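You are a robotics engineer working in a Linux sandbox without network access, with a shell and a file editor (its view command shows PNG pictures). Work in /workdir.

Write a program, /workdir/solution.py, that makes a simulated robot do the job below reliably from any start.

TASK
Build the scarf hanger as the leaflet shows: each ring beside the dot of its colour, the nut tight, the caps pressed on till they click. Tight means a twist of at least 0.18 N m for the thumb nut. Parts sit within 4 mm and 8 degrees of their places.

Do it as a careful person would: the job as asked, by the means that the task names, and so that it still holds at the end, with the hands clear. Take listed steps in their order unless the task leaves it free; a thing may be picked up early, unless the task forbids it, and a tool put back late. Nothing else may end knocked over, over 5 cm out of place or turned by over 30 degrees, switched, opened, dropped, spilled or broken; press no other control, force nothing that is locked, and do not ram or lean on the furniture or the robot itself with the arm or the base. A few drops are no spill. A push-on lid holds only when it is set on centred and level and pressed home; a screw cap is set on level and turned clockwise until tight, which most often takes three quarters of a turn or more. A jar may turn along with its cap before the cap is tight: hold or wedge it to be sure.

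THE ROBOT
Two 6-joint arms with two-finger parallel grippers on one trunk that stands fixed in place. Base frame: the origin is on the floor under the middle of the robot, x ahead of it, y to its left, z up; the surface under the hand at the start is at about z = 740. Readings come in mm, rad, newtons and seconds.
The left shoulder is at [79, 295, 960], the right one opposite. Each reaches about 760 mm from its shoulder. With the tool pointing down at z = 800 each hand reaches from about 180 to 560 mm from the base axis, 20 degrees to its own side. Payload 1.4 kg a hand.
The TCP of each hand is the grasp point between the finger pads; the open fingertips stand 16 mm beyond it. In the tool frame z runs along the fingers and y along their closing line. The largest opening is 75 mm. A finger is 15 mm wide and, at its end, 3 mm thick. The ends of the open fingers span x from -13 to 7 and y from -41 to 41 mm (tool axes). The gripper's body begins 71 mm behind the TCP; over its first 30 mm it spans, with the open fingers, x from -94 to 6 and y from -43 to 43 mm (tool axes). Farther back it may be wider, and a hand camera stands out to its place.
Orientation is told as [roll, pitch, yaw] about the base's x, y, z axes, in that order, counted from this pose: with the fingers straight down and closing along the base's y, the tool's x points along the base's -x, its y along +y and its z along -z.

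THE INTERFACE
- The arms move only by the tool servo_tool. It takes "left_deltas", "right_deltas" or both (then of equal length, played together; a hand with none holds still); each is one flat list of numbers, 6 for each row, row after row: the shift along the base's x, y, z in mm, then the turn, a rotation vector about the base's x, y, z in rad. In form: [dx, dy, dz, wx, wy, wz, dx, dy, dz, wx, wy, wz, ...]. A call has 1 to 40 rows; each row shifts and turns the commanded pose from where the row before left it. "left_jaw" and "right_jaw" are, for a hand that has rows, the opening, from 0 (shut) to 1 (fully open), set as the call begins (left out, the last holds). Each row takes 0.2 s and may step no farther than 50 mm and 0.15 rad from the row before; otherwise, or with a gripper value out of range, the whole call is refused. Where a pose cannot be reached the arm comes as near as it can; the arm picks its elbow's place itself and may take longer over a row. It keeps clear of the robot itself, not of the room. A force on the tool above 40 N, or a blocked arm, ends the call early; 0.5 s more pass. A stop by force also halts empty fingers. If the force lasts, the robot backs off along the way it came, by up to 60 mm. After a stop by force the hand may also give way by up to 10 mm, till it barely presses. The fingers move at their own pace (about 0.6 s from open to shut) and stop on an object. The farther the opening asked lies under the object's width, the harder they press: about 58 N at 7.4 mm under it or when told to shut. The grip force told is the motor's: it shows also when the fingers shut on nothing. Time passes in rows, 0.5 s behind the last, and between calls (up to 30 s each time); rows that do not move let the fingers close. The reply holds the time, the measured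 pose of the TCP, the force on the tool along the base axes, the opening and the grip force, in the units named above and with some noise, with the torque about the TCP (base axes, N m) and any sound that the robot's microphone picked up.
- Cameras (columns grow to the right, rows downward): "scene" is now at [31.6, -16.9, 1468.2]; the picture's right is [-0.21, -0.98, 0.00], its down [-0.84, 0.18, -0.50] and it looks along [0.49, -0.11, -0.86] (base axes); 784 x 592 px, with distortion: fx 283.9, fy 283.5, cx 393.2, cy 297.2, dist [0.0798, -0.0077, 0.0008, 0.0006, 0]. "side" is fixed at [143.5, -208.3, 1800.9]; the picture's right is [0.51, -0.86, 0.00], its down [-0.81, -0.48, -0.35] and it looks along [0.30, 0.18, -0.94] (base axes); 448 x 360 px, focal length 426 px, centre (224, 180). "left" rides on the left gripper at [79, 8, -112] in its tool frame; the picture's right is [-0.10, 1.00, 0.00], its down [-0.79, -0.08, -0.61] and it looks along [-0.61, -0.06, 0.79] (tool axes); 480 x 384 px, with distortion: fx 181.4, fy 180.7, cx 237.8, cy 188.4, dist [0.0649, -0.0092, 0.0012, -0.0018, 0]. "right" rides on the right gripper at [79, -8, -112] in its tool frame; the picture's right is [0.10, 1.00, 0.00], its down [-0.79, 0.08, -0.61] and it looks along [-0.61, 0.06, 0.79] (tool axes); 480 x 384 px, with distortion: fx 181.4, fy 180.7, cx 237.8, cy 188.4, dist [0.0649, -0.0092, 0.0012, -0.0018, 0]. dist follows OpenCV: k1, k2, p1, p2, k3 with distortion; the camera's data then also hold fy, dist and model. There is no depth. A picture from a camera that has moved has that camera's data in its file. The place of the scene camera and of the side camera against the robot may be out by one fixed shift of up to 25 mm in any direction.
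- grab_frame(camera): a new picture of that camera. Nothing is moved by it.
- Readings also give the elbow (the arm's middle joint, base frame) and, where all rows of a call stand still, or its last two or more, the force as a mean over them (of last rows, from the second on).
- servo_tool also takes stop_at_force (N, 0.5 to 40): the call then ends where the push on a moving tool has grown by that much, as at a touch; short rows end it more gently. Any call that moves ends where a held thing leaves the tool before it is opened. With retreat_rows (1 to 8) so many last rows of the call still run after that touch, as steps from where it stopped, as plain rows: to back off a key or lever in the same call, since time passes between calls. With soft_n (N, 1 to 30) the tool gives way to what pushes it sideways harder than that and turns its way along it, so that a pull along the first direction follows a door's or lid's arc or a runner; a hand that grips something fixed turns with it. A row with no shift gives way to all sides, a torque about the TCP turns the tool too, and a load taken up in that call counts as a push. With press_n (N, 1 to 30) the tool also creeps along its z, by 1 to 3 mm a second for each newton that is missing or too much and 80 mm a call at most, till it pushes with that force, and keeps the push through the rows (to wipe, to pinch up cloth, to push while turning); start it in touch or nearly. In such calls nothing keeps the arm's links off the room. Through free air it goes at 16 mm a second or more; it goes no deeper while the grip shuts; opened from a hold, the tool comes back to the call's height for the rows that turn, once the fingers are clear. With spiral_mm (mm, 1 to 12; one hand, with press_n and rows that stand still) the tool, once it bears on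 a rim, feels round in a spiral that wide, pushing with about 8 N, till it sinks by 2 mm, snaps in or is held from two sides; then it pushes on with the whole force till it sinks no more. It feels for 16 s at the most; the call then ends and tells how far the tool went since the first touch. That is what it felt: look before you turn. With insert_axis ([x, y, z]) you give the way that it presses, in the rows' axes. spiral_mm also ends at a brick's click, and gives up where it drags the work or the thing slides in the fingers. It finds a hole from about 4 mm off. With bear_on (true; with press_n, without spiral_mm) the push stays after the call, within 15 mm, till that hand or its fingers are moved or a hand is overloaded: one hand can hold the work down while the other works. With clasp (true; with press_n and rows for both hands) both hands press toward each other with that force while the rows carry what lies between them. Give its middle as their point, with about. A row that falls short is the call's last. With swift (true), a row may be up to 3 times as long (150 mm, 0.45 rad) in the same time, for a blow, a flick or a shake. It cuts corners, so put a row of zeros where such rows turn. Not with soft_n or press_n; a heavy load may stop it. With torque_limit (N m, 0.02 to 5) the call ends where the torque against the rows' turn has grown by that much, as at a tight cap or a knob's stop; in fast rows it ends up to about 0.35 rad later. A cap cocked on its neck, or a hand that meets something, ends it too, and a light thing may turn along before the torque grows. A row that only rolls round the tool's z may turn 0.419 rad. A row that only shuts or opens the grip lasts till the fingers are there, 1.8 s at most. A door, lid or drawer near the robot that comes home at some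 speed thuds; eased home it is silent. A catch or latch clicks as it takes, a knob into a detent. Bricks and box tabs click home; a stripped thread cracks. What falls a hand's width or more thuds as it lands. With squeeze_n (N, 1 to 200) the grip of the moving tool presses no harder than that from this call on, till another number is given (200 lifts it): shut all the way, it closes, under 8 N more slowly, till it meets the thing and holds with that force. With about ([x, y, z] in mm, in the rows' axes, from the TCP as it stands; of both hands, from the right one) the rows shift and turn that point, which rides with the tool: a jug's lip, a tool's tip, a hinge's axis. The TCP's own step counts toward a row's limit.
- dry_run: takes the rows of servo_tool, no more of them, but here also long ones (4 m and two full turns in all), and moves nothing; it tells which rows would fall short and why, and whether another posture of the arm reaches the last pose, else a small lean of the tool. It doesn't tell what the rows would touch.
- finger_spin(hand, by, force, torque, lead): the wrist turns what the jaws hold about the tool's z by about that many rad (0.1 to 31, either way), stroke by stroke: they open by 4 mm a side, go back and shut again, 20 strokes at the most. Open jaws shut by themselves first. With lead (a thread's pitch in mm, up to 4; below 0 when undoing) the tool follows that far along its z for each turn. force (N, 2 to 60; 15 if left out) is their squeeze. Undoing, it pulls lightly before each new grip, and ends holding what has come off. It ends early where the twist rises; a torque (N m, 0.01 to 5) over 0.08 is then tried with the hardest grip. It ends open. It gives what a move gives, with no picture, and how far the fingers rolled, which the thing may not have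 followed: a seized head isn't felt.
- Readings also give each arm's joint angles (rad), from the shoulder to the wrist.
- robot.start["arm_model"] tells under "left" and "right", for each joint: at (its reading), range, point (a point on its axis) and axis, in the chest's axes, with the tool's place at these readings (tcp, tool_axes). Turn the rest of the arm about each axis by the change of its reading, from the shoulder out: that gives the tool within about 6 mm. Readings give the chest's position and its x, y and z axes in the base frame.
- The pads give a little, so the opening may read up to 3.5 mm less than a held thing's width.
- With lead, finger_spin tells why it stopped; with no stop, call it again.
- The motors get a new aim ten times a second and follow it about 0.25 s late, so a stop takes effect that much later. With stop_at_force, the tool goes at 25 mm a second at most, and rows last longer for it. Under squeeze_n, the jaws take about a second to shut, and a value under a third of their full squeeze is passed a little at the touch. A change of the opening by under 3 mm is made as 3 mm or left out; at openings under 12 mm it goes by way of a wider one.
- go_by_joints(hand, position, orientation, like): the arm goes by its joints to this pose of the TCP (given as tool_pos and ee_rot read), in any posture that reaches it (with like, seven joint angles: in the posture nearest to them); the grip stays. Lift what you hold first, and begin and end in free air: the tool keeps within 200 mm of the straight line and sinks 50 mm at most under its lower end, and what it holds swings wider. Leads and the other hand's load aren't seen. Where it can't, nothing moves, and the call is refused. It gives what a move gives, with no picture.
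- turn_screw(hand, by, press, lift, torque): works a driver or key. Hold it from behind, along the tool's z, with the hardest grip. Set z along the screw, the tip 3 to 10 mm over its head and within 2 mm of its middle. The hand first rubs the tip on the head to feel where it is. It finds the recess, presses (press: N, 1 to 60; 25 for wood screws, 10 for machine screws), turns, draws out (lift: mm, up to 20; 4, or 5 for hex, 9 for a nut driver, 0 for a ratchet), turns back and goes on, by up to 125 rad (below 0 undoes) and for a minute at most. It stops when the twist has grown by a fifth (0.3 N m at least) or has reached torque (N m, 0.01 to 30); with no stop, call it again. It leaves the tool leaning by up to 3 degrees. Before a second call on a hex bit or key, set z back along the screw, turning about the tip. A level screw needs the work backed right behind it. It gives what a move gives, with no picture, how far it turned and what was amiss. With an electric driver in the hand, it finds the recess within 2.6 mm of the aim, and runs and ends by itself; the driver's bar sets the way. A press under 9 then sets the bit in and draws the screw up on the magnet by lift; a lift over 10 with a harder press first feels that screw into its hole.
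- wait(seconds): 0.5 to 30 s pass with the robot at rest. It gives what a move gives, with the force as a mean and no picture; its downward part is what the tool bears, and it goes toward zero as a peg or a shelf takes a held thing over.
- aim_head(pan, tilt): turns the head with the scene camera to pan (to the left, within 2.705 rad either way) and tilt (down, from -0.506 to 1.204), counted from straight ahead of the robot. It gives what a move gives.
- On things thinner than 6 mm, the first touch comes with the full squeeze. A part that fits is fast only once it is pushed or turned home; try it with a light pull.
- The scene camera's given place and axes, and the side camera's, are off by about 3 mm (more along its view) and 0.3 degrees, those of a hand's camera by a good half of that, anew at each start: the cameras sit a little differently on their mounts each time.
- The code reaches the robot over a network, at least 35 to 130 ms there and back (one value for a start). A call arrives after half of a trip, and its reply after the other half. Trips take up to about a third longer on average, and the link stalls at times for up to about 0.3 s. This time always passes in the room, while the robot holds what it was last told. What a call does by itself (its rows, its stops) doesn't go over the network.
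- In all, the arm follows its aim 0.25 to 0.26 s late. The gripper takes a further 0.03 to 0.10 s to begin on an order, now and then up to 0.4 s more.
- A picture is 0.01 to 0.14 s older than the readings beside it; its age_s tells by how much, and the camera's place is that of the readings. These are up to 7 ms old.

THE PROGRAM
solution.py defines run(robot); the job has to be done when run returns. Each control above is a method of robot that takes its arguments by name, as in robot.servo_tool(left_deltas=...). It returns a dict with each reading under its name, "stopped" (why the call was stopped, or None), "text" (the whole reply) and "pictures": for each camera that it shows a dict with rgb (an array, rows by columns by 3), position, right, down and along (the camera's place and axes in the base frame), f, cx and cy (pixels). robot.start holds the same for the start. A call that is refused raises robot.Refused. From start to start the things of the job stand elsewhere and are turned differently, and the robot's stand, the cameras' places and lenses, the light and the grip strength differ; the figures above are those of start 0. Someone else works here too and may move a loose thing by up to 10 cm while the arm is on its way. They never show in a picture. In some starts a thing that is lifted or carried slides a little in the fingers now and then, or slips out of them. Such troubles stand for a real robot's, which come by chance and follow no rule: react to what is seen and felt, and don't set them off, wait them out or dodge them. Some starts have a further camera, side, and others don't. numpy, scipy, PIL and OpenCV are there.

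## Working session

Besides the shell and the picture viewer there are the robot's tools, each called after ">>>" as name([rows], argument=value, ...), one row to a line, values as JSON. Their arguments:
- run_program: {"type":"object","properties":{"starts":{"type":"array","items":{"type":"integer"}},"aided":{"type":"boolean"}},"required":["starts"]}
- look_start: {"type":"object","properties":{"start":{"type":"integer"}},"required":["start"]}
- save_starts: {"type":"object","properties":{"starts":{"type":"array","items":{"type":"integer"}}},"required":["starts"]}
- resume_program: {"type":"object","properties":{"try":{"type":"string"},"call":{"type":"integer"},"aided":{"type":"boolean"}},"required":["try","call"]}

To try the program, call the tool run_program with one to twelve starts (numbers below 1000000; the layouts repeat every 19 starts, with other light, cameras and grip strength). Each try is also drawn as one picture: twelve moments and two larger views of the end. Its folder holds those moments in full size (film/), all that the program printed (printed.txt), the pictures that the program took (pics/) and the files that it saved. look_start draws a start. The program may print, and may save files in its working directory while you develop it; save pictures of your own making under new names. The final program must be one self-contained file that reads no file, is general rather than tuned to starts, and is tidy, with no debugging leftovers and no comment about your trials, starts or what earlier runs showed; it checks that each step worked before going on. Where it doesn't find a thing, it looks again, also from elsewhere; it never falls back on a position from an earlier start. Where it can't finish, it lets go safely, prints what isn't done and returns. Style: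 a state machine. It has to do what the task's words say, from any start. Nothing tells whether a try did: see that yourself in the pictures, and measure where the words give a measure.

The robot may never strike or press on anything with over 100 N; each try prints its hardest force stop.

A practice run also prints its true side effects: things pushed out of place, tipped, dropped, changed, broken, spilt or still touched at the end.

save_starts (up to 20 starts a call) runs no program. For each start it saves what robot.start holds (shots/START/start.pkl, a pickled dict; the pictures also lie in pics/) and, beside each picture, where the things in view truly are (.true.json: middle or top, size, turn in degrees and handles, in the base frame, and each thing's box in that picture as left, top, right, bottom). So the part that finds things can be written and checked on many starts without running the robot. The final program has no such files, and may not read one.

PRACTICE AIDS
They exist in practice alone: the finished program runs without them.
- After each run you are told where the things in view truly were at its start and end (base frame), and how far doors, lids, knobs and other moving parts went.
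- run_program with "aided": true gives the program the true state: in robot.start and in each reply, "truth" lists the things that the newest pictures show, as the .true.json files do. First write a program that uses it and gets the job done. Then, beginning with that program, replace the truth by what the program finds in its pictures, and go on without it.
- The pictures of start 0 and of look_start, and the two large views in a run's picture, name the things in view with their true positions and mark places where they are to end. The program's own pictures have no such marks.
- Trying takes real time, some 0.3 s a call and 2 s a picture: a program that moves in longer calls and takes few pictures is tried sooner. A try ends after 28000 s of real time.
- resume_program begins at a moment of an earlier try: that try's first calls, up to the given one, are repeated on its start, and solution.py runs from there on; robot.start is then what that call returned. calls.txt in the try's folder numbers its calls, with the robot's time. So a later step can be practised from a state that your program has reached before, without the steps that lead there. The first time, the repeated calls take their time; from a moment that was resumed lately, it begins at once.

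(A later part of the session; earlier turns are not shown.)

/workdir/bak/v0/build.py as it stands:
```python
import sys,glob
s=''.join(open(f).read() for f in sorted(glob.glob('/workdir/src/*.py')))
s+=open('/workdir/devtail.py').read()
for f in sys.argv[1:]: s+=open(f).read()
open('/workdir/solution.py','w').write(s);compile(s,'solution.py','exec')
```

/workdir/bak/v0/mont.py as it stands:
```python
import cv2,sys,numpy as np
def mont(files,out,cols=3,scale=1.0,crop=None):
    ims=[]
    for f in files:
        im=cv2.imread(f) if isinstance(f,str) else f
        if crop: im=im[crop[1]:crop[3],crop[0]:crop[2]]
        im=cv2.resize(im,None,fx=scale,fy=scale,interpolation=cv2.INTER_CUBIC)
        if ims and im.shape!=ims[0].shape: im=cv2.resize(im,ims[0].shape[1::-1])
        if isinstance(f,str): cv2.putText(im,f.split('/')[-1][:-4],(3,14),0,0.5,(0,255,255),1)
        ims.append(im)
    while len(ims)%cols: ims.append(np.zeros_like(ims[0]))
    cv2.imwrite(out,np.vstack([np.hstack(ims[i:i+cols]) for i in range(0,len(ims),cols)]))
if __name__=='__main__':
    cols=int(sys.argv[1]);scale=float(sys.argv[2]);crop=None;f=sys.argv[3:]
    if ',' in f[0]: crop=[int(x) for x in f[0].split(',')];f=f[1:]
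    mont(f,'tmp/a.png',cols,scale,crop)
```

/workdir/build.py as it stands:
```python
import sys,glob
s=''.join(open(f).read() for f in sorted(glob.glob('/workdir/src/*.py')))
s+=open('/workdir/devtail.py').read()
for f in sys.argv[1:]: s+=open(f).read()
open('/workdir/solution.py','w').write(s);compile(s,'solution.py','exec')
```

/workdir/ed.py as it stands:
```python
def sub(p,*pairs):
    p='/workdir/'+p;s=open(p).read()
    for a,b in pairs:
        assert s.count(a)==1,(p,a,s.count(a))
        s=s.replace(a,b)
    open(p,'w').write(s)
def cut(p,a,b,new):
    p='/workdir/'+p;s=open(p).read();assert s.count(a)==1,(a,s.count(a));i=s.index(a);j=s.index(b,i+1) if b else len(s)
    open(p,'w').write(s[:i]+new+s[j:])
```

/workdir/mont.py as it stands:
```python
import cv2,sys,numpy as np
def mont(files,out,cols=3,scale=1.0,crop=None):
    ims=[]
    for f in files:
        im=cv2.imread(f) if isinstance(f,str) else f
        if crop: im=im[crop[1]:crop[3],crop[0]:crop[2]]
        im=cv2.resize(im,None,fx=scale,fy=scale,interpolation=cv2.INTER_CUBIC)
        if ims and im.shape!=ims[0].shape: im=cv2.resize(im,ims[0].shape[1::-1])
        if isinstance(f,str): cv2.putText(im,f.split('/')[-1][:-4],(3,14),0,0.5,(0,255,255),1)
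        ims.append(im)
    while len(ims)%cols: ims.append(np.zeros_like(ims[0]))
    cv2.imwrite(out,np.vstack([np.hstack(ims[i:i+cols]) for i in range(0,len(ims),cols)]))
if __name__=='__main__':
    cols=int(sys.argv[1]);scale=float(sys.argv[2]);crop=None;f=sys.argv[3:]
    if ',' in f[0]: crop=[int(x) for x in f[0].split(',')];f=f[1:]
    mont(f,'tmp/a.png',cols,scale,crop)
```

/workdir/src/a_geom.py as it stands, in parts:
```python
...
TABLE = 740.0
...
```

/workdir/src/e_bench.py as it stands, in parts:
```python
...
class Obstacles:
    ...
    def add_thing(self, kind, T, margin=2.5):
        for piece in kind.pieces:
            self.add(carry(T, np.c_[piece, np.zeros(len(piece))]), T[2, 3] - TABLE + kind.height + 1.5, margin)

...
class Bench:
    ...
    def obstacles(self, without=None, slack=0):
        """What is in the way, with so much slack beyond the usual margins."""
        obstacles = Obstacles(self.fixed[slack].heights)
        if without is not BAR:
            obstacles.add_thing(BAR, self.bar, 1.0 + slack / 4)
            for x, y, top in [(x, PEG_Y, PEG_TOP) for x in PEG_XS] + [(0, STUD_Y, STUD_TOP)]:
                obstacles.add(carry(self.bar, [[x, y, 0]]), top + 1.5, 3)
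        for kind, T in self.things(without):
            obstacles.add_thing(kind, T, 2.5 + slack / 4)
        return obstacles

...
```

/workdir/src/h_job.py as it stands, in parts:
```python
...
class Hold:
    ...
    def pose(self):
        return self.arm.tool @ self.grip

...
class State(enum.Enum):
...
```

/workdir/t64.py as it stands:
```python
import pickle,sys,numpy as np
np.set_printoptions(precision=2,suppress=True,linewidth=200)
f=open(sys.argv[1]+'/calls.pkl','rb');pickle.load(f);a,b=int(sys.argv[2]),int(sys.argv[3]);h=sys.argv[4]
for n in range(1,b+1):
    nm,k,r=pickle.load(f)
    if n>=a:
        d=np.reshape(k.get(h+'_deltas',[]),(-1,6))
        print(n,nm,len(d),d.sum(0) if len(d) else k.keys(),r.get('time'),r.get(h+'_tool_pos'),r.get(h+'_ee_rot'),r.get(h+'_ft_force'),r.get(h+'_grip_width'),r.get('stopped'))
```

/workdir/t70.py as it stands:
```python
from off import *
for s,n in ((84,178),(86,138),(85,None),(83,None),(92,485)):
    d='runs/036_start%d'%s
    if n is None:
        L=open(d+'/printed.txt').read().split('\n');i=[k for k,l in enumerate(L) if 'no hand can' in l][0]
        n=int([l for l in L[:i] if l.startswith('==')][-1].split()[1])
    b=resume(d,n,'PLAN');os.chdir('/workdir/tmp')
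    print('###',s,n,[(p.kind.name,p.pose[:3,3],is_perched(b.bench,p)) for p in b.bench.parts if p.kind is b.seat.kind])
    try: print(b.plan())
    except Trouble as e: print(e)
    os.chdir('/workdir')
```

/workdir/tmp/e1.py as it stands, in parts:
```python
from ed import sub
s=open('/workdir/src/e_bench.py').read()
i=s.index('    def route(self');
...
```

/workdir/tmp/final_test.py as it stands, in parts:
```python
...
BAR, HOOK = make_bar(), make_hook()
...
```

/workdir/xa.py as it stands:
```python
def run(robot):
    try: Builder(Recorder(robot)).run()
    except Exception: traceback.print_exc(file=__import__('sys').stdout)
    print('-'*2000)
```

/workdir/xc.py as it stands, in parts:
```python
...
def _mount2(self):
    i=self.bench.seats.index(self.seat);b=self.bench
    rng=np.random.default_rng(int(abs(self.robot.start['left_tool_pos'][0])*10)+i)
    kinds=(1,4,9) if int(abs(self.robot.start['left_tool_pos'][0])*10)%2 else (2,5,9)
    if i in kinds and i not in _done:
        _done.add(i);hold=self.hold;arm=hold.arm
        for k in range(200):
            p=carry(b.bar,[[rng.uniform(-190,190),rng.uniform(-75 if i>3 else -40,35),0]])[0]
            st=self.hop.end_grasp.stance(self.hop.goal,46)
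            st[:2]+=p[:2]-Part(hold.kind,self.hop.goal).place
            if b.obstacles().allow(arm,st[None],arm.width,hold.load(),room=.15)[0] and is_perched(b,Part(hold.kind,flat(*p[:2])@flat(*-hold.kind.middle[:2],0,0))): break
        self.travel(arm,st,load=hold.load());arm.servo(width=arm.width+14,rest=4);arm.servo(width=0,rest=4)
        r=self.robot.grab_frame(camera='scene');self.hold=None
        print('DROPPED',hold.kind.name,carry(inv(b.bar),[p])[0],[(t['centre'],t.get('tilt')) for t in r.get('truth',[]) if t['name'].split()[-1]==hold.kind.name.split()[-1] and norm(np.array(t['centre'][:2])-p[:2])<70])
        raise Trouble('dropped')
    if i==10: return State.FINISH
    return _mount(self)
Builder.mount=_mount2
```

```bash
cd /workdir && python3 t64.py runs/036_start85 258 284 left 2>&1 | cut -c1-170 | head -40; ls runs/036_start85/pics | grep png | tail -14 | tr '\n' ' '; cd runs/036_start85/pics; python3 /workdir/mont.py 3 1 293_left.png 298_left.png 304_left.png 2>/dev/null || (cd /workdir; python3 mont.py 3 1 runs/036_start85/pics/{293_left,298_left,304_left}.png)
```

```text
258 servo_tool 40 [-164.9   566.7   159.3     0.01    0.04    0.56] 547.9 [228.1, 534.4, 976.0] [0.028, -0.017, 0.569] [-0.2, 0.5, -0.6] 75.0 None
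259 servo_tool 40 [ 192.8  -526.2  -174.      0.04   -0.01   -2.77] 557.3 [420.2, 4.5, 804.0] [0.035, 0.025, -2.213] [2.3, -1.0, -0.6] 54.0 None
260 servo_tool 5 [-4.7  -6.3  -0.7  -0.01  0.01 -0.03] 558.9 [418.3, 2.0, 802.8] [0.032, 0.017, -2.231] [0.1, 1.0, 0.1] 54.0 None
261 grab_frame 0 dict_keys(['camera']) None None None None None None
262 servo_tool 5 [  0.7   0.8 -13.4   0.    0.    0. ] 560.9 [418.8, 2.5, 789.1] [0.028, 0.019, -2.229] [-0.5, 0.0, 0.4] 54.0 None
263 servo_tool 3 [-1.1 -0.9 -8.7 -0.   0.  -0. ] 562.2 [417.6, 0.3, 781.5] [0.031, 0.009, -2.236] [-1.4, 0.4, 0.5] 54.0 None
264 servo_tool 3 [ 0.   1.1 -7.1  0.   0.   0. ] 563.6 [417.0, 0.7, 774.1] [0.03, 0.014, -2.236] [3.0, -2.1, 0.2] 54.0 None
265 servo_tool 2 [ 0.5  0.7 -2.7  0.   0.   0. ] 564.7 [418.4, 1.1, 772.4] [0.033, 0.012, -2.234] [0.0, -0.6, 0.5] 54.0 None
266 servo_tool 4 [0. 0. 0. 0. 0. 0.] 570.9 [416.9, 3.0, 771.2] [0.019, 0.014, -2.234] [0.1, -0.2, 0.7] 37.5 None
267 grab_frame 0 dict_keys(['camera']) None None None None None None
268 servo_tool 4 [ 0.  0. 30.  0.  0.  0.] 572.7 [412.0, 7.4, 789.4] [-0.007, 0.018, -2.236] [-1.2, 2.2, -2.4] 37.4 None
269 servo_tool 14 [ 67.   19.7 -13.    0.   -0.    0. ] 576.2 [478.8, 26.0, 782.0] [0.0, 0.013, -2.229] [0.4, 0.0, -0.9] 37.7 None
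270 servo_tool 10 [  0.    0.  -22.9   0.    0.    0. ] 578.9 [480.6, 25.3, 771.2] [0.008, 0.014, -2.231] [-1.8, 1.6, 2.7] 37.7 None
271 servo_tool 3 [ 0.  0. -2.  0.  0.  0.] 580.1 [480.7, 25.3, 771.1] [0.008, 0.014, -2.231] [-1.3, 1.0, 3.2] 37.7 None
272 servo_tool 6 [-0.1  0.  42.   0.   0.   0. ] 582.0 [480.2, 25.5, 791.9] [0.0, 0.014, -2.232] [0.3, -0.9, -2.1] 37.5 None
273 servo_tool 18 [-138.9   47.2  -17.9   -0.     0.     0. ] 586.5 [344.7, 71.3, 785.0] [0.024, 0.012, -2.229] [-0.3, -0.4, -0.7] 37.5 None
274 servo_tool 11 [  0.   0. -27.   0.   0.   0.] 589.3 [346.2, 71.3, 779.5] [0.03, 0.028, -2.232] [-1.3, 1.6, 11.3] 37.5 None
275 servo_tool 3 [ 0.  0. -2.  0.  0.  0.] 590.6 [349.9, 68.9, 777.0] [0.049, 0.035, -2.231] [-2.6, 1.3, 12.2] 37.7 None
276 servo_tool 3 [ 0.  0. -2.  0.  0.  0.] 591.9 [350.5, 68.7, 777.0] [0.051, 0.037, -2.231] [-2.6, 1.3, 13.0] 37.7 None
277 servo_tool 6 [ 0.   0.  48.6  0.   0.   0. ] 593.8 [341.7, 74.4, 796.5] [0.007, 0.024, -2.236] [0.4, -0.3, -3.0] 37.5 None
278 servo_tool 17 [ -11.7  -123.4   -17.4    -0.01    0.      0.  ] 598.0 [333.5, -51.7, 785.0] [0.021, 0.011, -2.23] [-0.2, 1.0, -0.6] 37.5 None
279 servo_tool 11 [  0.    0.  -26.7   0.    0.    0. ] 600.9 [333.7, -52.0, 771.3] [0.021, 0.012, -2.232] [-0.2, 0.4, 5.8] 37.5 None
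280 servo_tool 3 [ 0.  0. -2.  0.  0.  0.] 602.2 [333.7, -52.0, 771.2] [0.021, 0.012, -2.231] [0.2, 0.6, 5.6] 37.5 None
281 servo_tool 3 [ 0.   0.  14.1  0.   0.   0. ] 603.4 [333.8, -52.1, 771.9] [0.021, 0.012, -2.231] [-0.1, -0.5, 0.8] 37.5 None
282 servo_tool 3 [0. 0. 0. 0. 0. 0.] 604.9 [333.6, -52.3, 771.4] [0.023, 0.012, -2.23] [0.1, -0.9, -0.1] 51.5 None
283 servo_tool 5 [ 0.  0. 32.  0.  0.  0.] 606.6 [333.4, -51.9, 799.4] [0.023, 0.012, -2.234] [-0.5, 0.1, -0.1] 51.5 None
284 servo_tool 40 [-104.5   587.3   172.8    -0.02   -0.      2.8 ] 615.3 [229.4, 532.5, 974.4] [0.026, -0.021, 0.558] [-0.2, -0.3, -0.1] 51.5 None
287_scene.png 290_scene.png 291_scene.png 293_left.png 298_left.png 304_left.png 324_scene.png 325_scene.png 326_scene.png 327_scene.png 328_scene.png 329_scene.png 330_scene.png 331_scene.png 
```

View /workdir/tmp/a.png

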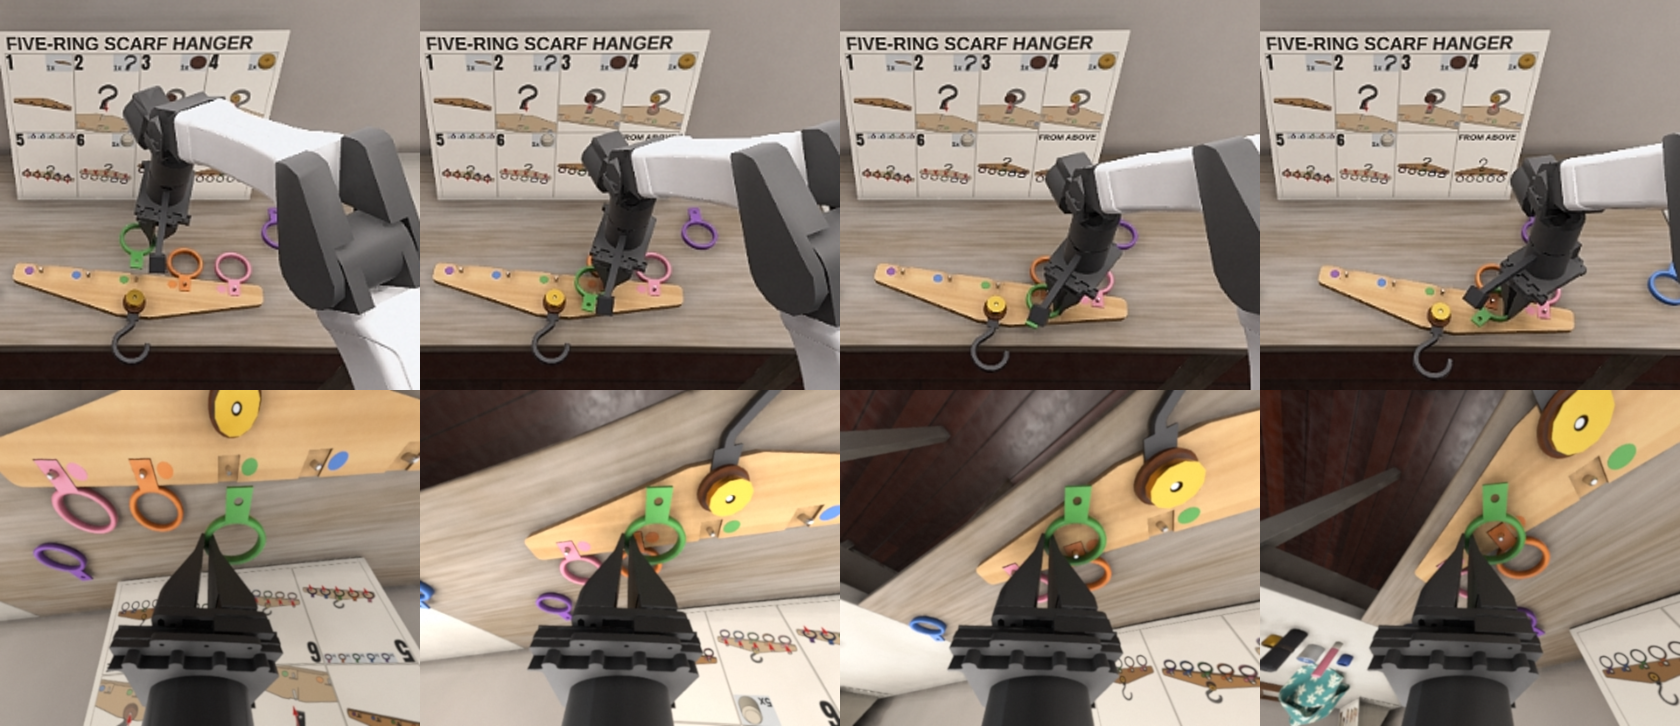

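```bash
cd /workdir && python3 mont.py 3 1 runs/036_start85/pics/{298_left,304_left,324_scene}.png
```

```text
(no output)
```

View /workdir/tmp/a.png

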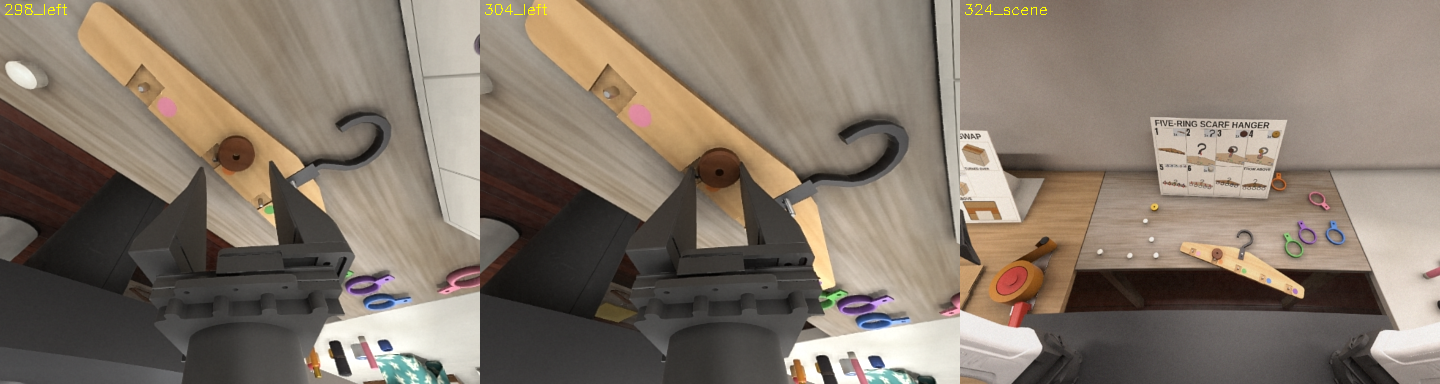

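```bash
cd /workdir && cat > p_ed.py <<'E'
from ed import *
sub('src/e_bench.py',
('''            obstacles.add_thing(BAR, self.bar, 1.0 + slack / 4)
''','''            obstacles.add_thing(BAR, self.bar, 1.0 + slack / 4)
            # No pin may come between the fingers and a part that lies on the bar.
            margin = 8 if without and without.pose[2, 3] > TABLE + 1 else 3
'''),
('top + 1.5, 3)','top + 1.5, margin)'))
sub('xc.py',
("kinds=(1,4,9) if int(abs(self.robot.start['left_tool_pos'][0])*10)%2 else (2,5,9)","kinds=((1,),(2,),(1,4),(2,4))[int(abs(self.robot.start['left_tool_pos'][0])*10)%4]"),
("    if i==10: return State.FINISH\n","    if i>max(kinds): return State.FINISH\n"))
E
python3 p_ed.py && python3 t70.py && python3 build.py xa.py xc.py
```

```text
### 84 178 [('clamp disc', array([437.95,  21.8 , 748.15]), np.True_)]
HOP clamp disc left [ 0.   0.   4.5 36. ] 0.00 [437.95  21.8 ] [363.03  60.7 ] False 1.11
State.PICK
### 86 138 [('clamp disc', array([329.59, 118.2 , 740.  ]), np.True_)]
HOP clamp disc left [ 0.   0.   4.5 36. ] 0.00 [329.59 118.2 ] [362.4  121.09] False 1.01
State.PICK
### 85 286 [('clamp disc', array([328.71, -53.99, 740.  ]), np.True_)]
HOP clamp disc left [ 0.    0.    0.31 36.  ] 0.00 [328.71 -53.99] [464.69  23.96] False 1.45
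State.PICK
### 83 546 [('green ring', array([412.3 ,  42.47, 740.  ]), np.True_)]
HOP green ring left [ 25.9  -43.5    1.57   6.  ] 8.00 [412.3   42.47] [463.28  86.12] False 1.19
State.PICK
### 92 485 [('orange ring', array([457.86, -43.17, 762.68]), np.True_)]
HOP orange ring left [-25.02 -36.8   -4.97   6.  ] 0.00 [457.86 -43.17] [472.72   8.37] False 1.11
State.PICK
```

```bash
cd /workdir && sed -i 's/((1,),(2,),(1,4),(2,4))/((2,),(1,),(2,),(1,))/' xc.py && python3 build.py xa.py xc.py
```

```text
(no output)
```

>>> run_program(starts=[77,84,85,86,60,61,62,63,64,65], aided=true)

```text
start 77: the program ran to its end; ended at 700 s after 336 calls; force stops 0; side effects: none; picture: runs/037_start77/film.png
truly, at the start (base frame, mm): hanger bar middle [433.0, 63.0, 755.0], turned -92.0 degrees; hanger ring middle [450.0, -353.0, 746.0], turned 53.0 degrees; hanger ring middle [554.0, -280.0, 746.0], turned 15.0 degrees; hanger ring middle [296.0, -163.0, 746.0], turned 124.0 degrees; hanger ring middle [341.0, -327.0, 746.0], turned -93.0 degrees; hanger ring middle [407.0, -196.0, 746.0], turned -89.0 degrees; hanger hook middle [403.0, 412.0, 746.0], turned 76.0 degrees; clamp disc middle [517.0, 316.0, 744.0], turned 90.0 degrees; thumb nut middle [469.0, 318.0, 746.0], turned 89.0 degrees; ring cap middle [341.0, 257.0, 747.0], turned 46.0 degrees; ring cap middle [333.0, 330.0, 747.0], turned 10.0 degrees; ring cap middle [306.0, 220.0, 747.0], turned 82.0 degrees; ring cap middle [405.0, 301.0, 747.0], turned -99.0 degrees; ring cap middle [289.0, 462.0, 747.0], turned 139.0 degrees; lip balm middle [240.0, -575.0, 772.0], turned -90.0 degrees; scarf slide middle [275.0, -650.0, 750.0], turned -90.0 degrees
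truly, at the end (base frame, mm): hanger bar middle [375.0, -5.0, 755.0], turned -91.0 degrees; hanger ring middle [450.0, -353.0, 746.0], turned 53.0 degrees; hanger ring middle [563.0, -278.0, 746.0], turned 37.0 degrees; hanger ring middle [292.0, -255.0, 746.0], turned 108.0 degrees; hanger ring middle [341.0, -327.0, 746.0], turned -93.0 degrees; hanger ring middle [446.0, -211.0, 746.0], turned 29.0 degrees; hanger hook middle [436.0, -6.0, 746.0], turned -91.0 degrees; clamp disc middle [392.0, -6.0, 756.0], turned 63.0 degrees; thumb nut middle [470.0, 316.0, 746.0], turned 88.0 degrees; ring cap middle [341.0, 257.0, 747.0], turned 46.0 degrees; ring cap middle [333.0, 330.0, 747.0], turned 10.0 degrees; ring cap middle [306.0, 220.0, 747.0], turned 82.0 degrees; ring cap middle [405.0, 301.0, 747.0], turned -99.0 degrees; ring cap middle [289.0, 462.0, 747.0], turned 139.0 degrees; lip balm middle [240.0, -575.0, 772.0], turned -90.0 degrees; rolled undercap middle [160.0, -575.0, 775.0], turned -90.0 degrees
t [ 0.    0.    0.31 28.  ] 0.00 [460.68 317.19] [384.94  -5.75] True 1.00
== 314 PICK 663s real 605
pick thumb nut n72/0.69 p[458.67 319.33 743.91] r[-0.03  0.05  0.  ] sw-0.24 [-2.01  2.14  3.91]
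low [-2.24 -0.92] 1.71 -0.28
shut 2.24 25.30
grip n49/0.79 p[538.11 161.16 739.87] r[  0.02  -0.06 -18.04] sw0.06 [ 1.1  -0.15  0.15] 25.30
== 328 MOUNT 684s real 621
== 328 FINISH 684s real 621
Not done: thumb nut, pink ring, orange ring, green ring, blue ring, purple ring, cap, cap, cap, cap, cap.
--------------------------------------------------------------------------------------------------------------------------------------------------------------------------------------------------------------------------------------------------------------------------------------------------------------------------------------------------------------------------------------------------------------------------------------------------------------------------------------------------------------------------------------------------------------------------------------------------------------------------------------------------------------------------------------------------------------------------------------------------------------------------------------------------------------------------------------------------------------------------------------------------------------------------------------------------------------------------------------------------------------------------------------------------------------------------------------------------------------------------------------------------------------------------------------------------------------------------------------------------------------------------------------------------------------------------------------------------------------------------------------------------------------------------------------------------------------------------------------------------------------------------------------------------------------------------------------------------------------------------------------------------------------------------------------------------------------------------------------------------------------------------------------------------------------------------------------------------------------------------------------------------------------------------------------------------------------------------------------------------------------------------------------------------------------------------------

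start 84: the program ran to its end; ended at 539 s after 259 calls; force stops 0; side effects: none; picture: runs/037_start84/film.png
truly, at the start (base frame, mm): hanger bar middle [449.0, 6.0, 755.0], turned 94.0 degrees; hanger ring middle [525.0, -460.0, 746.0], turned -126.0 degrees; hanger ring middle [620.0, -332.0, 746.0], turned -174.0 degrees; hanger ring middle [398.0, -278.0, 746.0], turned -94.0 degrees; hanger ring middle [400.0, -435.0, 746.0], turned -149.0 degrees; hanger ring middle [507.0, -290.0, 746.0], turned -80.0 degrees; hanger hook middle [570.0, 365.0, 746.0], turned 129.0 degrees; clamp disc middle [539.0, -9.0, 744.0], turned 20.0 degrees; thumb nut middle [483.0, 251.0, 746.0], turned -88.0 degrees; ring cap middle [443.0, 236.0, 747.0], turned -10.0 degrees; ring cap middle [332.0, 219.0, 747.0], turned 14.0 degrees; ring cap middle [359.0, 365.0, 747.0], turned -162.0 degrees; ring cap middle [480.0, 336.0, 747.0], turned -101.0 degrees; ring cap middle [447.0, 414.0, 747.0], turned -175.0 degrees; leaflet middle [637.0, -8.0, 888.0], turned -89.0 degrees; red tape gun middle [224.0, 584.0, 769.0], turned 10.0 degrees
truly, at the end (base frame, mm): hanger bar middle [404.0, 7.0, 755.0], turned 93.0 degrees; hanger ring middle [525.0, -460.0, 746.0], turned -126.0 degrees; hanger ring middle [620.0, -332.0, 746.0], turned -174.0 degrees; hanger ring middle [398.0, -278.0, 746.0], turned -94.0 degrees; hanger ring middle [400.0, -435.0, 746.0], turned -149.0 degrees; hanger ring middle [507.0, -290.0, 746.0], turned -80.0 degrees; hanger hook middle [343.0, 4.0, 746.0], turned 94.0 degrees; clamp disc middle [386.0, 6.0, 756.0], turned -41.0 degrees; thumb nut middle [482.0, 251.0, 746.0], turned -90.0 degrees; ring cap middle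 [443.0, 236.0, 747.0], turned -10.0 degrees; ring cap middle [332.0, 219.0, 747.0], turned 14.0 degrees; ring cap middle [359.0, 365.0, 747.0], turned -162.0 degrees; ring cap middle [480.0, 336.0, 747.0], turned -101.0 degrees; ring cap middle [447.0, 414.0, 747.0], turned -175.0 degrees; red tape gun middle [224.0, 584.0, 769.0], turned 10.0 degrees; rolled undercap middle [210.0, -625.0, 775.0], turned -90.0 degrees
eft [ 0.    0.   -1.36 28.  ] 0.00 [498.14 248.88] [401.45   4.9 ] True 1.00
== 237 PICK 497s real 453
pick thumb nut n67/0.64 p[499.34 250.3  738.81] r[-0.06 -0.09  0.  ] sw0.12 [ 1.2   1.43 -1.19]
low [-1.33 -0.22] 1.72 0.11
shut 2.03 26.30
grip n42/0.65 p[-143.59  538.82  740.16] r[-0.06 -0.   78.2 ] sw0.16 [-0.06  0.14  0.05] 26.30
== 250 MOUNT 519s real 468
== 250 FINISH 519s real 468
Not done: thumb nut, pink ring, orange ring, green ring, blue ring, purple ring, cap, cap, cap, cap, cap.
-------------------------------------------------------------------------------------------------------------------------------------------------------------------------------------------------------------------------------------------------------------------------------------------------------------------------------------------------------------------------------------------------------------------------------------------------------------------------------------------------------------------------------------------------------------------------------------------------------------------------------------------------------------------------------------------------------------------------------------------------------------------------------------------------------------------------------------------------------------------------------------------------------------------------------------------------------------------------------------------------------------------------------------------------------------------------------------------------------------------------------------------------------------------------------------------------------------------------------------------------------------------------------------------------------------------------------------------------------------------------------------------------------------------------------------------------------------------------------------------------------------------------------------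-------------------------------------------------------------------------------------------------------------------------------------------------------------------------------------------------------------------------------------------------------------------------------------------------------------------------------------------------------------------------------------------------------------------------------------------------------------------------------------------------------------------------------------------

start 85: the program ran to its end; ended at 676 s after 349 calls; force stops 0; side effects: none; picture: runs/037_start85/film.png
truly, at the start (base frame, mm): hanger bar middle [471.0, -59.0, 755.0], turned -93.0 degrees; hanger ring middle [545.0, -441.0, 746.0], turned 119.0 degrees; hanger ring middle [634.0, -306.0, 746.0], turned -101.0 degrees; hanger ring middle [356.0, -204.0, 746.0], turned -26.0 degrees; hanger ring middle [420.0, -455.0, 746.0], turned -99.0 degrees; hanger ring middle [420.0, -357.0, 746.0], turned -75.0 degrees; hanger hook middle [446.0, 355.0, 746.0], turned 72.0 degrees; clamp disc middle [577.0, 214.0, 744.0], turned -55.0 degrees; thumb nut middle [516.0, 188.0, 746.0], turned -161.0 degrees; ring cap middle [371.0, 91.0, 747.0], turned 109.0 degrees; ring cap middle [391.0, 183.0, 747.0], turned 80.0 degrees; ring cap middle [337.0, 247.0, 747.0], turned -8.0 degrees; ring cap middle [460.0, 214.0, 747.0], turned -113.0 degrees; ring cap middle [351.0, 348.0, 747.0], turned -15.0 degrees; lip balm middle [290.0, -675.0, 772.0], turned -90.0 degrees; rolled undercap middle [210.0, -675.0, 775.0], turned -90.0 degrees
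truly, at the end (base frame, mm): hanger bar middle [426.0, -59.0, 755.0], turned -92.0 degrees; hanger ring middle [545.0, -441.0, 746.0], turned 119.0 degrees; hanger ring middle [634.0, -306.0, 746.0], turned -101.0 degrees; hanger ring middle [341.0, -302.0, 746.0], turned -17.0 degrees; hanger ring middle [420.0, -455.0, 746.0], turned -99.0 degrees; hanger ring middle [420.0, -357.0, 746.0], turned -75.0 degrees; hanger hook middle [487.0, -61.0, 746.0], turned -92.0 degrees; clamp disc middle [444.0, -59.0, 756.0], turned -103.0 degrees; thumb nut middle [517.0, 185.0, 746.0], turned -161.0 degrees; ring cap middle [341.0, 158.0, 747.0], turned 107.0 degrees; ring cap middle [391.0, 183.0, 747.0], turned 80.0 degrees; ring cap middle [337.0, 247.0, 747.0], turned -8.0 degrees; ring cap middle [460.0, 214.0, 747.0], turned -113.0 degrees; ring cap middle [351.0, 348.0, 747.0], turned -15.0 degrees; red tape gun middle [224.0, 534.0, 769.0], turned 10.0 degrees; rolled undercap middle [210.0, -675.0, 775.0], turned -90.0 degrees
truly, parts that move: brown carton right wall turns from 90 (shut) to 0 (open) degrees: 2 at the start, 2 to 2 on the way, 2 at the end
ft [ 0.    0.   -0.52 28.  ] 16.00 [504.03 176.87] [431.8  -68.58] True 1.85
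== 324 PICK 630s real 595
pick thumb nut n87/0.84 p[501.34 180.82 741.11] r[-0.05  0.03 -0.  ] sw-0.11 [-2.7   3.94  1.11]
low [-2.77  0.07] 2.98 -0.25
shut 3.15 26.70
grip n56/0.86 p[344.3  406.25 739.77] r[-0.05 -0.02 30.21] sw-0.08 [ 0.95 -0.02  0.02] 26.70
== 339 MOUNT 654s real 613
== 339 FINISH 654s real 613
Not done: thumb nut, pink ring, orange ring, green ring, blue ring, purple ring, cap, cap, cap, cap, cap.
----------------------------------------------------------------------------------------------------------------------------------------------------------------------------------------------------------------------------------------------------------------------------------------------------------------------------------------------------------------------------------------------------------------------------------------------------------------------------------------------------------------------------------------------------------------------------------------------------------------------------------------------------------------------------------------------------------------------------------------------------------------------------------------------------------------------------------------------------------------------------------------------------------------------------------------------------------------------------------------------------------------------------------------------------------------------------------------------------------------------------------------------------------------------------------------------------------------------------------------------------------------------------------------------------------------------------------------------------------------------------------------------------------------------------------------------------------------------------------------------------------------------------------------------------------------------------------------------------------------------------------------------------------------------------------------------------------------------------------------------------------------------------------------------------------------------------------------------------------------------------------------------------------------------------------------------------------------------------------------------------------------------------------------------------------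----------------------

start 86: the program ran to its end; ended at 466 s after 242 calls; force stops 0; side effects: none; picture: runs/037_start86/film.png
truly, at the start (base frame, mm): hanger bar middle [334.0, -24.0, 755.0], turned -81.0 degrees; hanger ring middle [511.0, -405.0, 746.0], turned -94.0 degrees; hanger ring middle [568.0, -303.0, 746.0], turned 114.0 degrees; hanger ring middle [342.0, -285.0, 746.0], turned -88.0 degrees; hanger ring middle [339.0, -429.0, 746.0], turned -15.0 degrees; hanger ring middle [455.0, -314.0, 746.0], turned -87.0 degrees; hanger hook middle [573.0, 327.0, 746.0], turned 125.0 degrees; clamp disc middle [470.0, 417.0, 744.0], turned -49.0 degrees; thumb nut middle [536.0, 237.0, 746.0], turned 165.0 degrees; ring cap middle [339.0, 266.0, 747.0], turned -72.0 degrees; ring cap middle [355.0, 221.0, 747.0], turned 98.0 degrees; ring cap middle [321.0, 308.0, 747.0], turned -54.0 degrees; ring cap middle [409.0, 384.0, 747.0], turned -38.0 degrees; ring cap middle [466.0, 353.0, 747.0], turned -103.0 degrees; red tape gun middle [174.0, 584.0, 769.0], turned 10.0 degrees; lip balm middle [240.0, -625.0, 772.0], turned -90.0 degrees
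truly, at the end (base frame, mm): hanger bar middle [308.0, -25.0, 755.0], turned -90.0 degrees; hanger ring middle [511.0, -405.0, 746.0], turned -94.0 degrees; hanger ring middle [568.0, -303.0, 746.0], turned 114.0 degrees; hanger ring middle [342.0, -285.0, 746.0], turned -88.0 degrees; hanger ring middle [339.0, -429.0, 746.0], turned -15.0 degrees; hanger ring middle [455.0, -314.0, 746.0], turned -87.0 degrees; hanger hook middle [369.0, -24.0, 746.0], turned -90.0 degrees; clamp disc middle [325.0, -24.0, 756.0], turned -68.0 degrees; thumb nut middle [535.0, 235.0, 746.0], turned 169.0 degrees; ring cap middle [339.0, 266.0, 747.0], turned -72.0 degrees; ring cap middle [355.0, 221.0, 747.0], turned 98.0 degrees; ring cap middle [321.0, 308.0, 747.0], turned -54.0 degrees; ring cap middle [409.0, 384.0, 747.0], turned -38.0 degrees; ring cap middle [466.0, 353.0, 747.0], turned -103.0 degrees; red tape gun middle [174.0, 584.0, 769.0], turned 10.0 degrees; lip balm middle [240.0, -625.0, 772.0], turned -90.0 degrees
    0.    1.78 28.  ] 0.00 [541.27 242.96] [330.62 -17.87] True 2.02
== 215 PICK 417s real 403
pick thumb nut n76/0.73 p[540.91 240.44 740.43] r[ 0.12  0.   -0.  ] sw-0.12 [-0.36 -2.52  0.43]
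low [-3.12 -0.62] 2.09 -2.63
shut 1.24 25.20
grip n48/0.77 p[ 125.59 -576.68  737.51] r[   0.09    0.01 -101.79] sw0.04 [-0.69 -0.12  0.12] 25.20
== 230 MOUNT 441s real 422
== 230 FINISH 441s real 422
Not done: thumb nut, pink ring, orange ring, green ring, blue ring, purple ring, cap, cap, cap, cap, cap.
--------------------------------------------------------------------------------------------------------------------------------------------------------------------------------------------------------------------------------------------------------------------------------------------------------------------------------------------------------------------------------------------------------------------------------------------------------------------------------------------------------------------------------------------------------------------------------------------------------------------------------------------------------------------------------------------------------------------------------------------------------------------------------------------------------------------------------------------------------------------------------------------------------------------------------------------------------------------------------------------------------------------------------------------------------------------------------------------------------------------------------------------------------------------------------------------------------------------------------------------------------------------------------------------------------------------------------------------------------------------------------------------------------------------------------------------------------------------------------------------------------------------------------------------------------------------------------------------------------------------------------------------------------------------------------------------------------------------------------------------------------------------------------------------------------------------------------------------------------------------------------------------------------------------------------------------------------------------------------------------------------------------------------------------------------------------------------

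start 60: the program ran to its end; ended at 1057 s after 463 calls; force stops 0; side effects: none; picture: runs/037_start60/film.png
truly, at the start (base frame, mm): hanger bar middle [497.0, -48.0, 755.0], turned 113.0 degrees; hanger ring middle [586.0, -444.0, 746.0], turned -151.0 degrees; hanger ring middle [671.0, -344.0, 746.0], turned -98.0 degrees; hanger ring middle [443.0, -344.0, 746.0], turned 2.0 degrees; hanger ring middle [459.0, -489.0, 746.0], turned -123.0 degrees; hanger ring middle [563.0, -303.0, 746.0], turned -89.0 degrees; hanger hook middle [494.0, 357.0, 746.0], turned 6.0 degrees; clamp disc middle [636.0, 277.0, 744.0], turned 119.0 degrees; thumb nut middle [582.0, 246.0, 746.0], turned 92.0 degrees; ring cap middle [405.0, 237.0, 747.0], turned -98.0 degrees; ring cap middle [443.0, 178.0, 747.0], turned 104.0 degrees; ring cap middle [461.0, 252.0, 747.0], turned -88.0 degrees; ring cap middle [388.0, 299.0, 747.0], turned 87.0 degrees; ring cap middle [384.0, 364.0, 747.0], turned 90.0 degrees; rolled undercap middle [260.0, -675.0, 775.0], turned -90.0 degrees; lip balm middle [340.0, -675.0, 772.0], turned -90.0 degrees
truly, at the end (base frame, mm): hanger bar middle [437.0, -85.0, 756.0], turned 83.0 degrees; hanger ring middle [391.0, 22.0, 746.0], turned -180.0 degrees; hanger ring middle [671.0, -344.0, 746.0], turned -98.0 degrees; hanger ring middle [443.0, -344.0, 746.0], turned 2.0 degrees; hanger ring middle [459.0, -489.0, 746.0], turned -123.0 degrees; hanger ring middle [542.0, -334.0, 746.0], turned -88.0 degrees; hanger hook middle [377.0, -78.0, 746.0], turned 84.0 degrees; clamp disc middle [419.0, -83.0, 756.0], turned 131.0 degrees; thumb nut middle [419.0, -83.0, 766.0], turned 109.0 degrees; ring cap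 middle [405.0, 237.0, 747.0], turned -98.0 degrees; ring cap middle [443.0, 178.0, 747.0], turned 104.0 degrees; ring cap middle [461.0, 252.0, 747.0], turned -88.0 degrees; ring cap middle [388.0, 299.0, 747.0], turned 87.0 degrees; ring cap middle [384.0, 364.0, 747.0], turned 90.0 degrees; red tape gun middle [274.0, 534.0, 769.0], turned 10.0 degrees; perfume roller middle [180.0, -675.0, 774.0], turned -90.0 degrees
truly, parts that move: brown carton right wall turns from 90 (shut) to 0 (open) degrees: 2 at the start, 2 to 2 on the way, 2 at the end
ht [ 22.43 -30.55  -1.05   6.  ] 0.00 [399.02   1.15] [ 451.48 -231.05] True 1.02
== 437 PICK 1007s real 874
pick pink ring n90/0.83 p[397.71   2.31 741.33] r[ -0.11   0.06 177.9 ] sw-0.01 [-1.31  1.17  1.33]
low [-1.19 -2.36] 1.61 3.29
shut 6.22 6.10
grip n80/0.89 p[-145.63 -346.33  743.23] r[ 0.02  0.   63.18] sw-0.08 [ 1.02  0.62 -0.07] 6.10
== 453 MOUNT 1034s real 891
== 453 FINISH 1034s real 891
Not done: pink ring, orange ring, green ring, blue ring, purple ring, cap, cap, cap, cap, cap.
-----------------------------------------------------------------------------------------------------------------------------------------------------------------------------------------------------------------------------------------------------------------------------------------------------------------------------------------------------------------------------------------------------------------------------------------------------------------------------------------------------------------------------------------------------------------------------------------------------------------------------------------------------------------------------------------------------------------------------------------------------------------------------------------------------------------------------------------------------------------------------------------------------------------------------------------------------------------------------------------------------------------------------------------------------------------------------------------------------------------------------------------------------------------------------------------------------------------------------------------------------------------------------------------------------------------------------------------------------------------------------------------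---------------------------------------------------------------------------------------------------------------------------------------------------------------------------------------------------------------------------------------------------------------------------------------------------------------------------------------------------------------------------------------------------------------------------------------------------------------------------------------------------------------------------------------------------------------------------------------------------------------------------------------------------------------------------------------

start 61: the program ran to its end; ended at 861 s after 394 calls; force stops 0; side effects: none; picture: runs/037_start61/film.png
truly, at the start (base frame, mm): hanger bar middle [300.0, 2.0, 755.0], turned -90.0 degrees; hanger ring middle [409.0, -441.0, 746.0], turned -98.0 degrees; hanger ring middle [514.0, -327.0, 746.0], turned -66.0 degrees; hanger ring middle [307.0, -310.0, 746.0], turned 8.0 degrees; hanger ring middle [241.0, -430.0, 746.0], turned -9.0 degrees; hanger ring middle [401.0, -306.0, 746.0], turned 173.0 degrees; hanger hook middle [483.0, 387.0, 746.0], turned -67.0 degrees; clamp disc middle [485.0, 269.0, 744.0], turned -32.0 degrees; thumb nut middle [410.0, 89.0, 746.0], turned 44.0 degrees; ring cap middle [310.0, 300.0, 747.0], turned -158.0 degrees; ring cap middle [250.0, 280.0, 747.0], turned -122.0 degrees; ring cap middle [262.0, 357.0, 747.0], turned 88.0 degrees; ring cap middle [370.0, 230.0, 747.0], turned -27.0 degrees; ring cap middle [349.0, 353.0, 747.0], turned 45.0 degrees; scarf slide middle [225.0, -700.0, 750.0], turned -90.0 degrees; leaflet middle [528.0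, 2.0, 888.0], turned -90.0 degrees
truly, at the end (base frame, mm): hanger bar middle [342.0, 33.0, 756.0], turned -91.0 degrees; hanger ring middle [250.0, 114.0, 746.0], turned 33.0 degrees; hanger ring middle [514.0, -327.0, 746.0], turned -66.0 degrees; hanger ring middle [307.0, -310.0, 746.0], turned 8.0 degrees; hanger ring middle [241.0, -430.0, 746.0], turned -9.0 degrees; hanger ring middle [401.0, -306.0, 746.0], turned 173.0 degrees; hanger hook middle [402.0, 33.0, 746.0], turned -90.0 degrees; clamp disc middle [359.0, 33.0, 756.0], turned -56.0 degrees; thumb nut middle [360.0, 33.0, 766.0], turned 47.0 degrees; ring cap middle [310.0, 300.0, 747.0], turned -158.0 degrees; ring cap middle [250.0, 280.0, 747.0], turned -122.0 degrees; ring cap middle [262.0, 357.0, 747.0], turned 88.0 degrees; ring cap middle [370.0, 230.0, 747.0], turned -27.0 degrees; ring cap middle [349.0, 353.0, 747.0], turned 45.0 degrees; lip balm middle [190.0, -625.0, 772.0], turned -90.0 degrees; red tape gun middle [124.0, 584.0, 769.0], turned 10.0 degrees
ring left [ 12.95 -65.93   0.52   6.  ] 0.00 [219.66 135.07] [308.5  188.46] True 1.94
== 373 PICK 822s real 796
pick pink ring n68/0.62 p[219.03 135.33 739.3 ] r[ 0.22  0.06 38.07] sw0.05 [-0.62  0.26 -0.7 ]
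low [-2.25  0.68] 2.17 0.48
shut 2.96 6.00
grip n56/0.62 p[ 186.74 -213.22  740.45] r[  0.02   0.02 -35.24] sw0.02 [ 1.02 -0.59 -0.05] 6.00
== 387 MOUNT 845s real 811
== 387 FINISH 845s real 811
Not done: pink ring, orange ring, green ring, blue ring, purple ring, cap, cap, cap, cap, cap.
--------------------------------------------------------------------------------------------------------------------------------------------------------------------------------------------------------------------------------------------------------------------------------------------------------------------------------------------------------------------------------------------------------------------------------------------------------------------------------------------------------------------------------------------------------------------------------------------------------------------------------------------------------------------------------------------------------------------------------------------------------------------------------------------------------------------------------------------------------------------------------------------------------------------------------------------------------------------------------------------------------------------------------------------------------------------------------------------------------------------------------------------------------------------------------------------------------------------------------------------------------------------------------------------------------------------------------------------------------------------------------------------------------------------------------------------------------------------------------------------------------------------------------------------------------------------------------------------------------------------------------------------------------------------------------------------------------------------------------------------------------------------------------------------------------------------------------------------------------------------------------------------------------------------------------------------------------------------------------------------------------------------------------------------------------------------------------

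start 62: the program ran to its end; ended at 1176 s after 508 calls; force stops 0; side effects: hanger nut on the floor; picture: runs/037_start62/film.png
truly, at the start (base frame, mm): hanger bar middle [451.0, -67.0, 755.0], turned -71.0 degrees; hanger ring middle [554.0, -478.0, 746.0], turned -58.0 degrees; hanger ring middle [665.0, -403.0, 746.0], turned 83.0 degrees; hanger ring middle [446.0, -375.0, 746.0], turned -99.0 degrees; hanger ring middle [430.0, -487.0, 746.0], turned -38.0 degrees; hanger ring middle [547.0, -347.0, 746.0], turned -173.0 degrees; hanger hook middle [622.0, 268.0, 746.0], turned -180.0 degrees; clamp disc middle [626.0, 167.0, 744.0], turned -74.0 degrees; thumb nut middle [533.0, 181.0, 746.0], turned 134.0 degrees; ring cap middle [395.0, 178.0, 747.0], turned 74.0 degrees; ring cap middle [470.0, 160.0, 747.0], turned -130.0 degrees; ring cap middle [457.0, 200.0, 747.0], turned 135.0 degrees; ring cap middle [474.0, 312.0, 747.0], turned -155.0 degrees; ring cap middle [414.0, 233.0, 747.0], turned -62.0 degrees; red tape gun middle [274.0, 484.0, 769.0], turned 10.0 degrees; rolled undercap middle [260.0, -725.0, 775.0], turned -90.0 degrees
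truly, at the end (base frame, mm): hanger bar middle [462.0, -104.0, 755.0], turned -90.0 degrees; hanger ring middle [554.0, -478.0, 746.0], turned -58.0 degrees; hanger ring middle [665.0, -403.0, 746.0], turned 83.0 degrees; hanger ring middle [446.0, -375.0, 746.0], turned -99.0 degrees; hanger ring middle [430.0, -487.0, 746.0], turned -38.0 degrees; hanger ring middle [547.0, -347.0, 746.0], turned -173.0 degrees; hanger hook middle [524.0, -104.0, 746.0], turned -90.0 degrees; clamp disc middle [481.0, -104.0, 756.0], turned -57.0 degrees; thumb nut middle [710.0, -893.0, 6.0], turned 157.0 degrees; ring cap middle [395.0, 178.0, 747.0], turned 74.0 degrees; ring cap middle [470.0, 160.0, 747.0], turned -130.0 degrees; ring cap middle [457.0, 200.0, 747.0], turned 135.0 degrees; ring cap middle [474.0, 312.0, 747.0], turned -155.0 degrees; ring cap middle [414.0, 233.0, 747.0], turned -62.0 degrees; red tape gun middle [274.0, 484.0, 769.0], turned 10.0 degrees; rolled undercap middle [260.0, -725.0, 775.0], turned -90.0 degrees
truly, parts that move: brown carton right bottom flap turns from 90 (shut) to 0 (open) degrees: -0 at the start, -0 to -0 on the way, -0 at the end; brown carton right wall turns from 90 (shut) to 0 (open) degrees: 2 at the start, 2 to 2 on the way, 2 at the end
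]
search [ 455.77 -402.12   95.4     0.88    0.02] 0
perched [0.13, 0.08, 0.08]
search [467.94 198.35  81.54  -2.11   0.11] 0
perched [0.19, 0.16, 0.13]
search [ 561.72 -288.69   61.82    1.23    0.63] 0
EXC 
Trying to look for a missing part with the hands' cameras: the thumb nut is nowhere to be seen.
== 507 RECOVER 1168s real 927
== 507 SURVEY 1168s real 927
== 508 FINISH 1176s real 932
Not done: thumb nut, pink ring, orange ring, green ring, blue ring, purple ring, cap, cap, cap, cap, cap.
-----------------------------------------------------------------------------------------------------------------------------------------------------------------------------------------------------------------------------------------------------------------------------------------------------------------------------------------------------------------------------------------------------------------------------------------------------------------------------------------------------------------------------------------------------------------------------------------------------------------------------------------------------------------------------------------------------------------------------------------------------------------------------------------------------------------------------------------------------------------------------------------------------------------------------------------------------------------------------------------------------------------------------------------------------------------------------------------------------------------------------------------------------------------------------------------------------------------------------------------------------------------------------------------------------------------------------------------------------------------------------------------------------------------------------------------------------------------------------------------------------------------------------------------------------------------------------------------------------------------------------------------------------------------------------------------------------------------------------------------------------------------------------------------------------------------------------------------------------------------------------------------------------------------------------------------------------------------------------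---------------------------------------------------------------------------------------------------

start 63: the program ran to its end; ended at 592 s after 308 calls; force stops 0; side effects: none; picture: runs/037_start63/film.png
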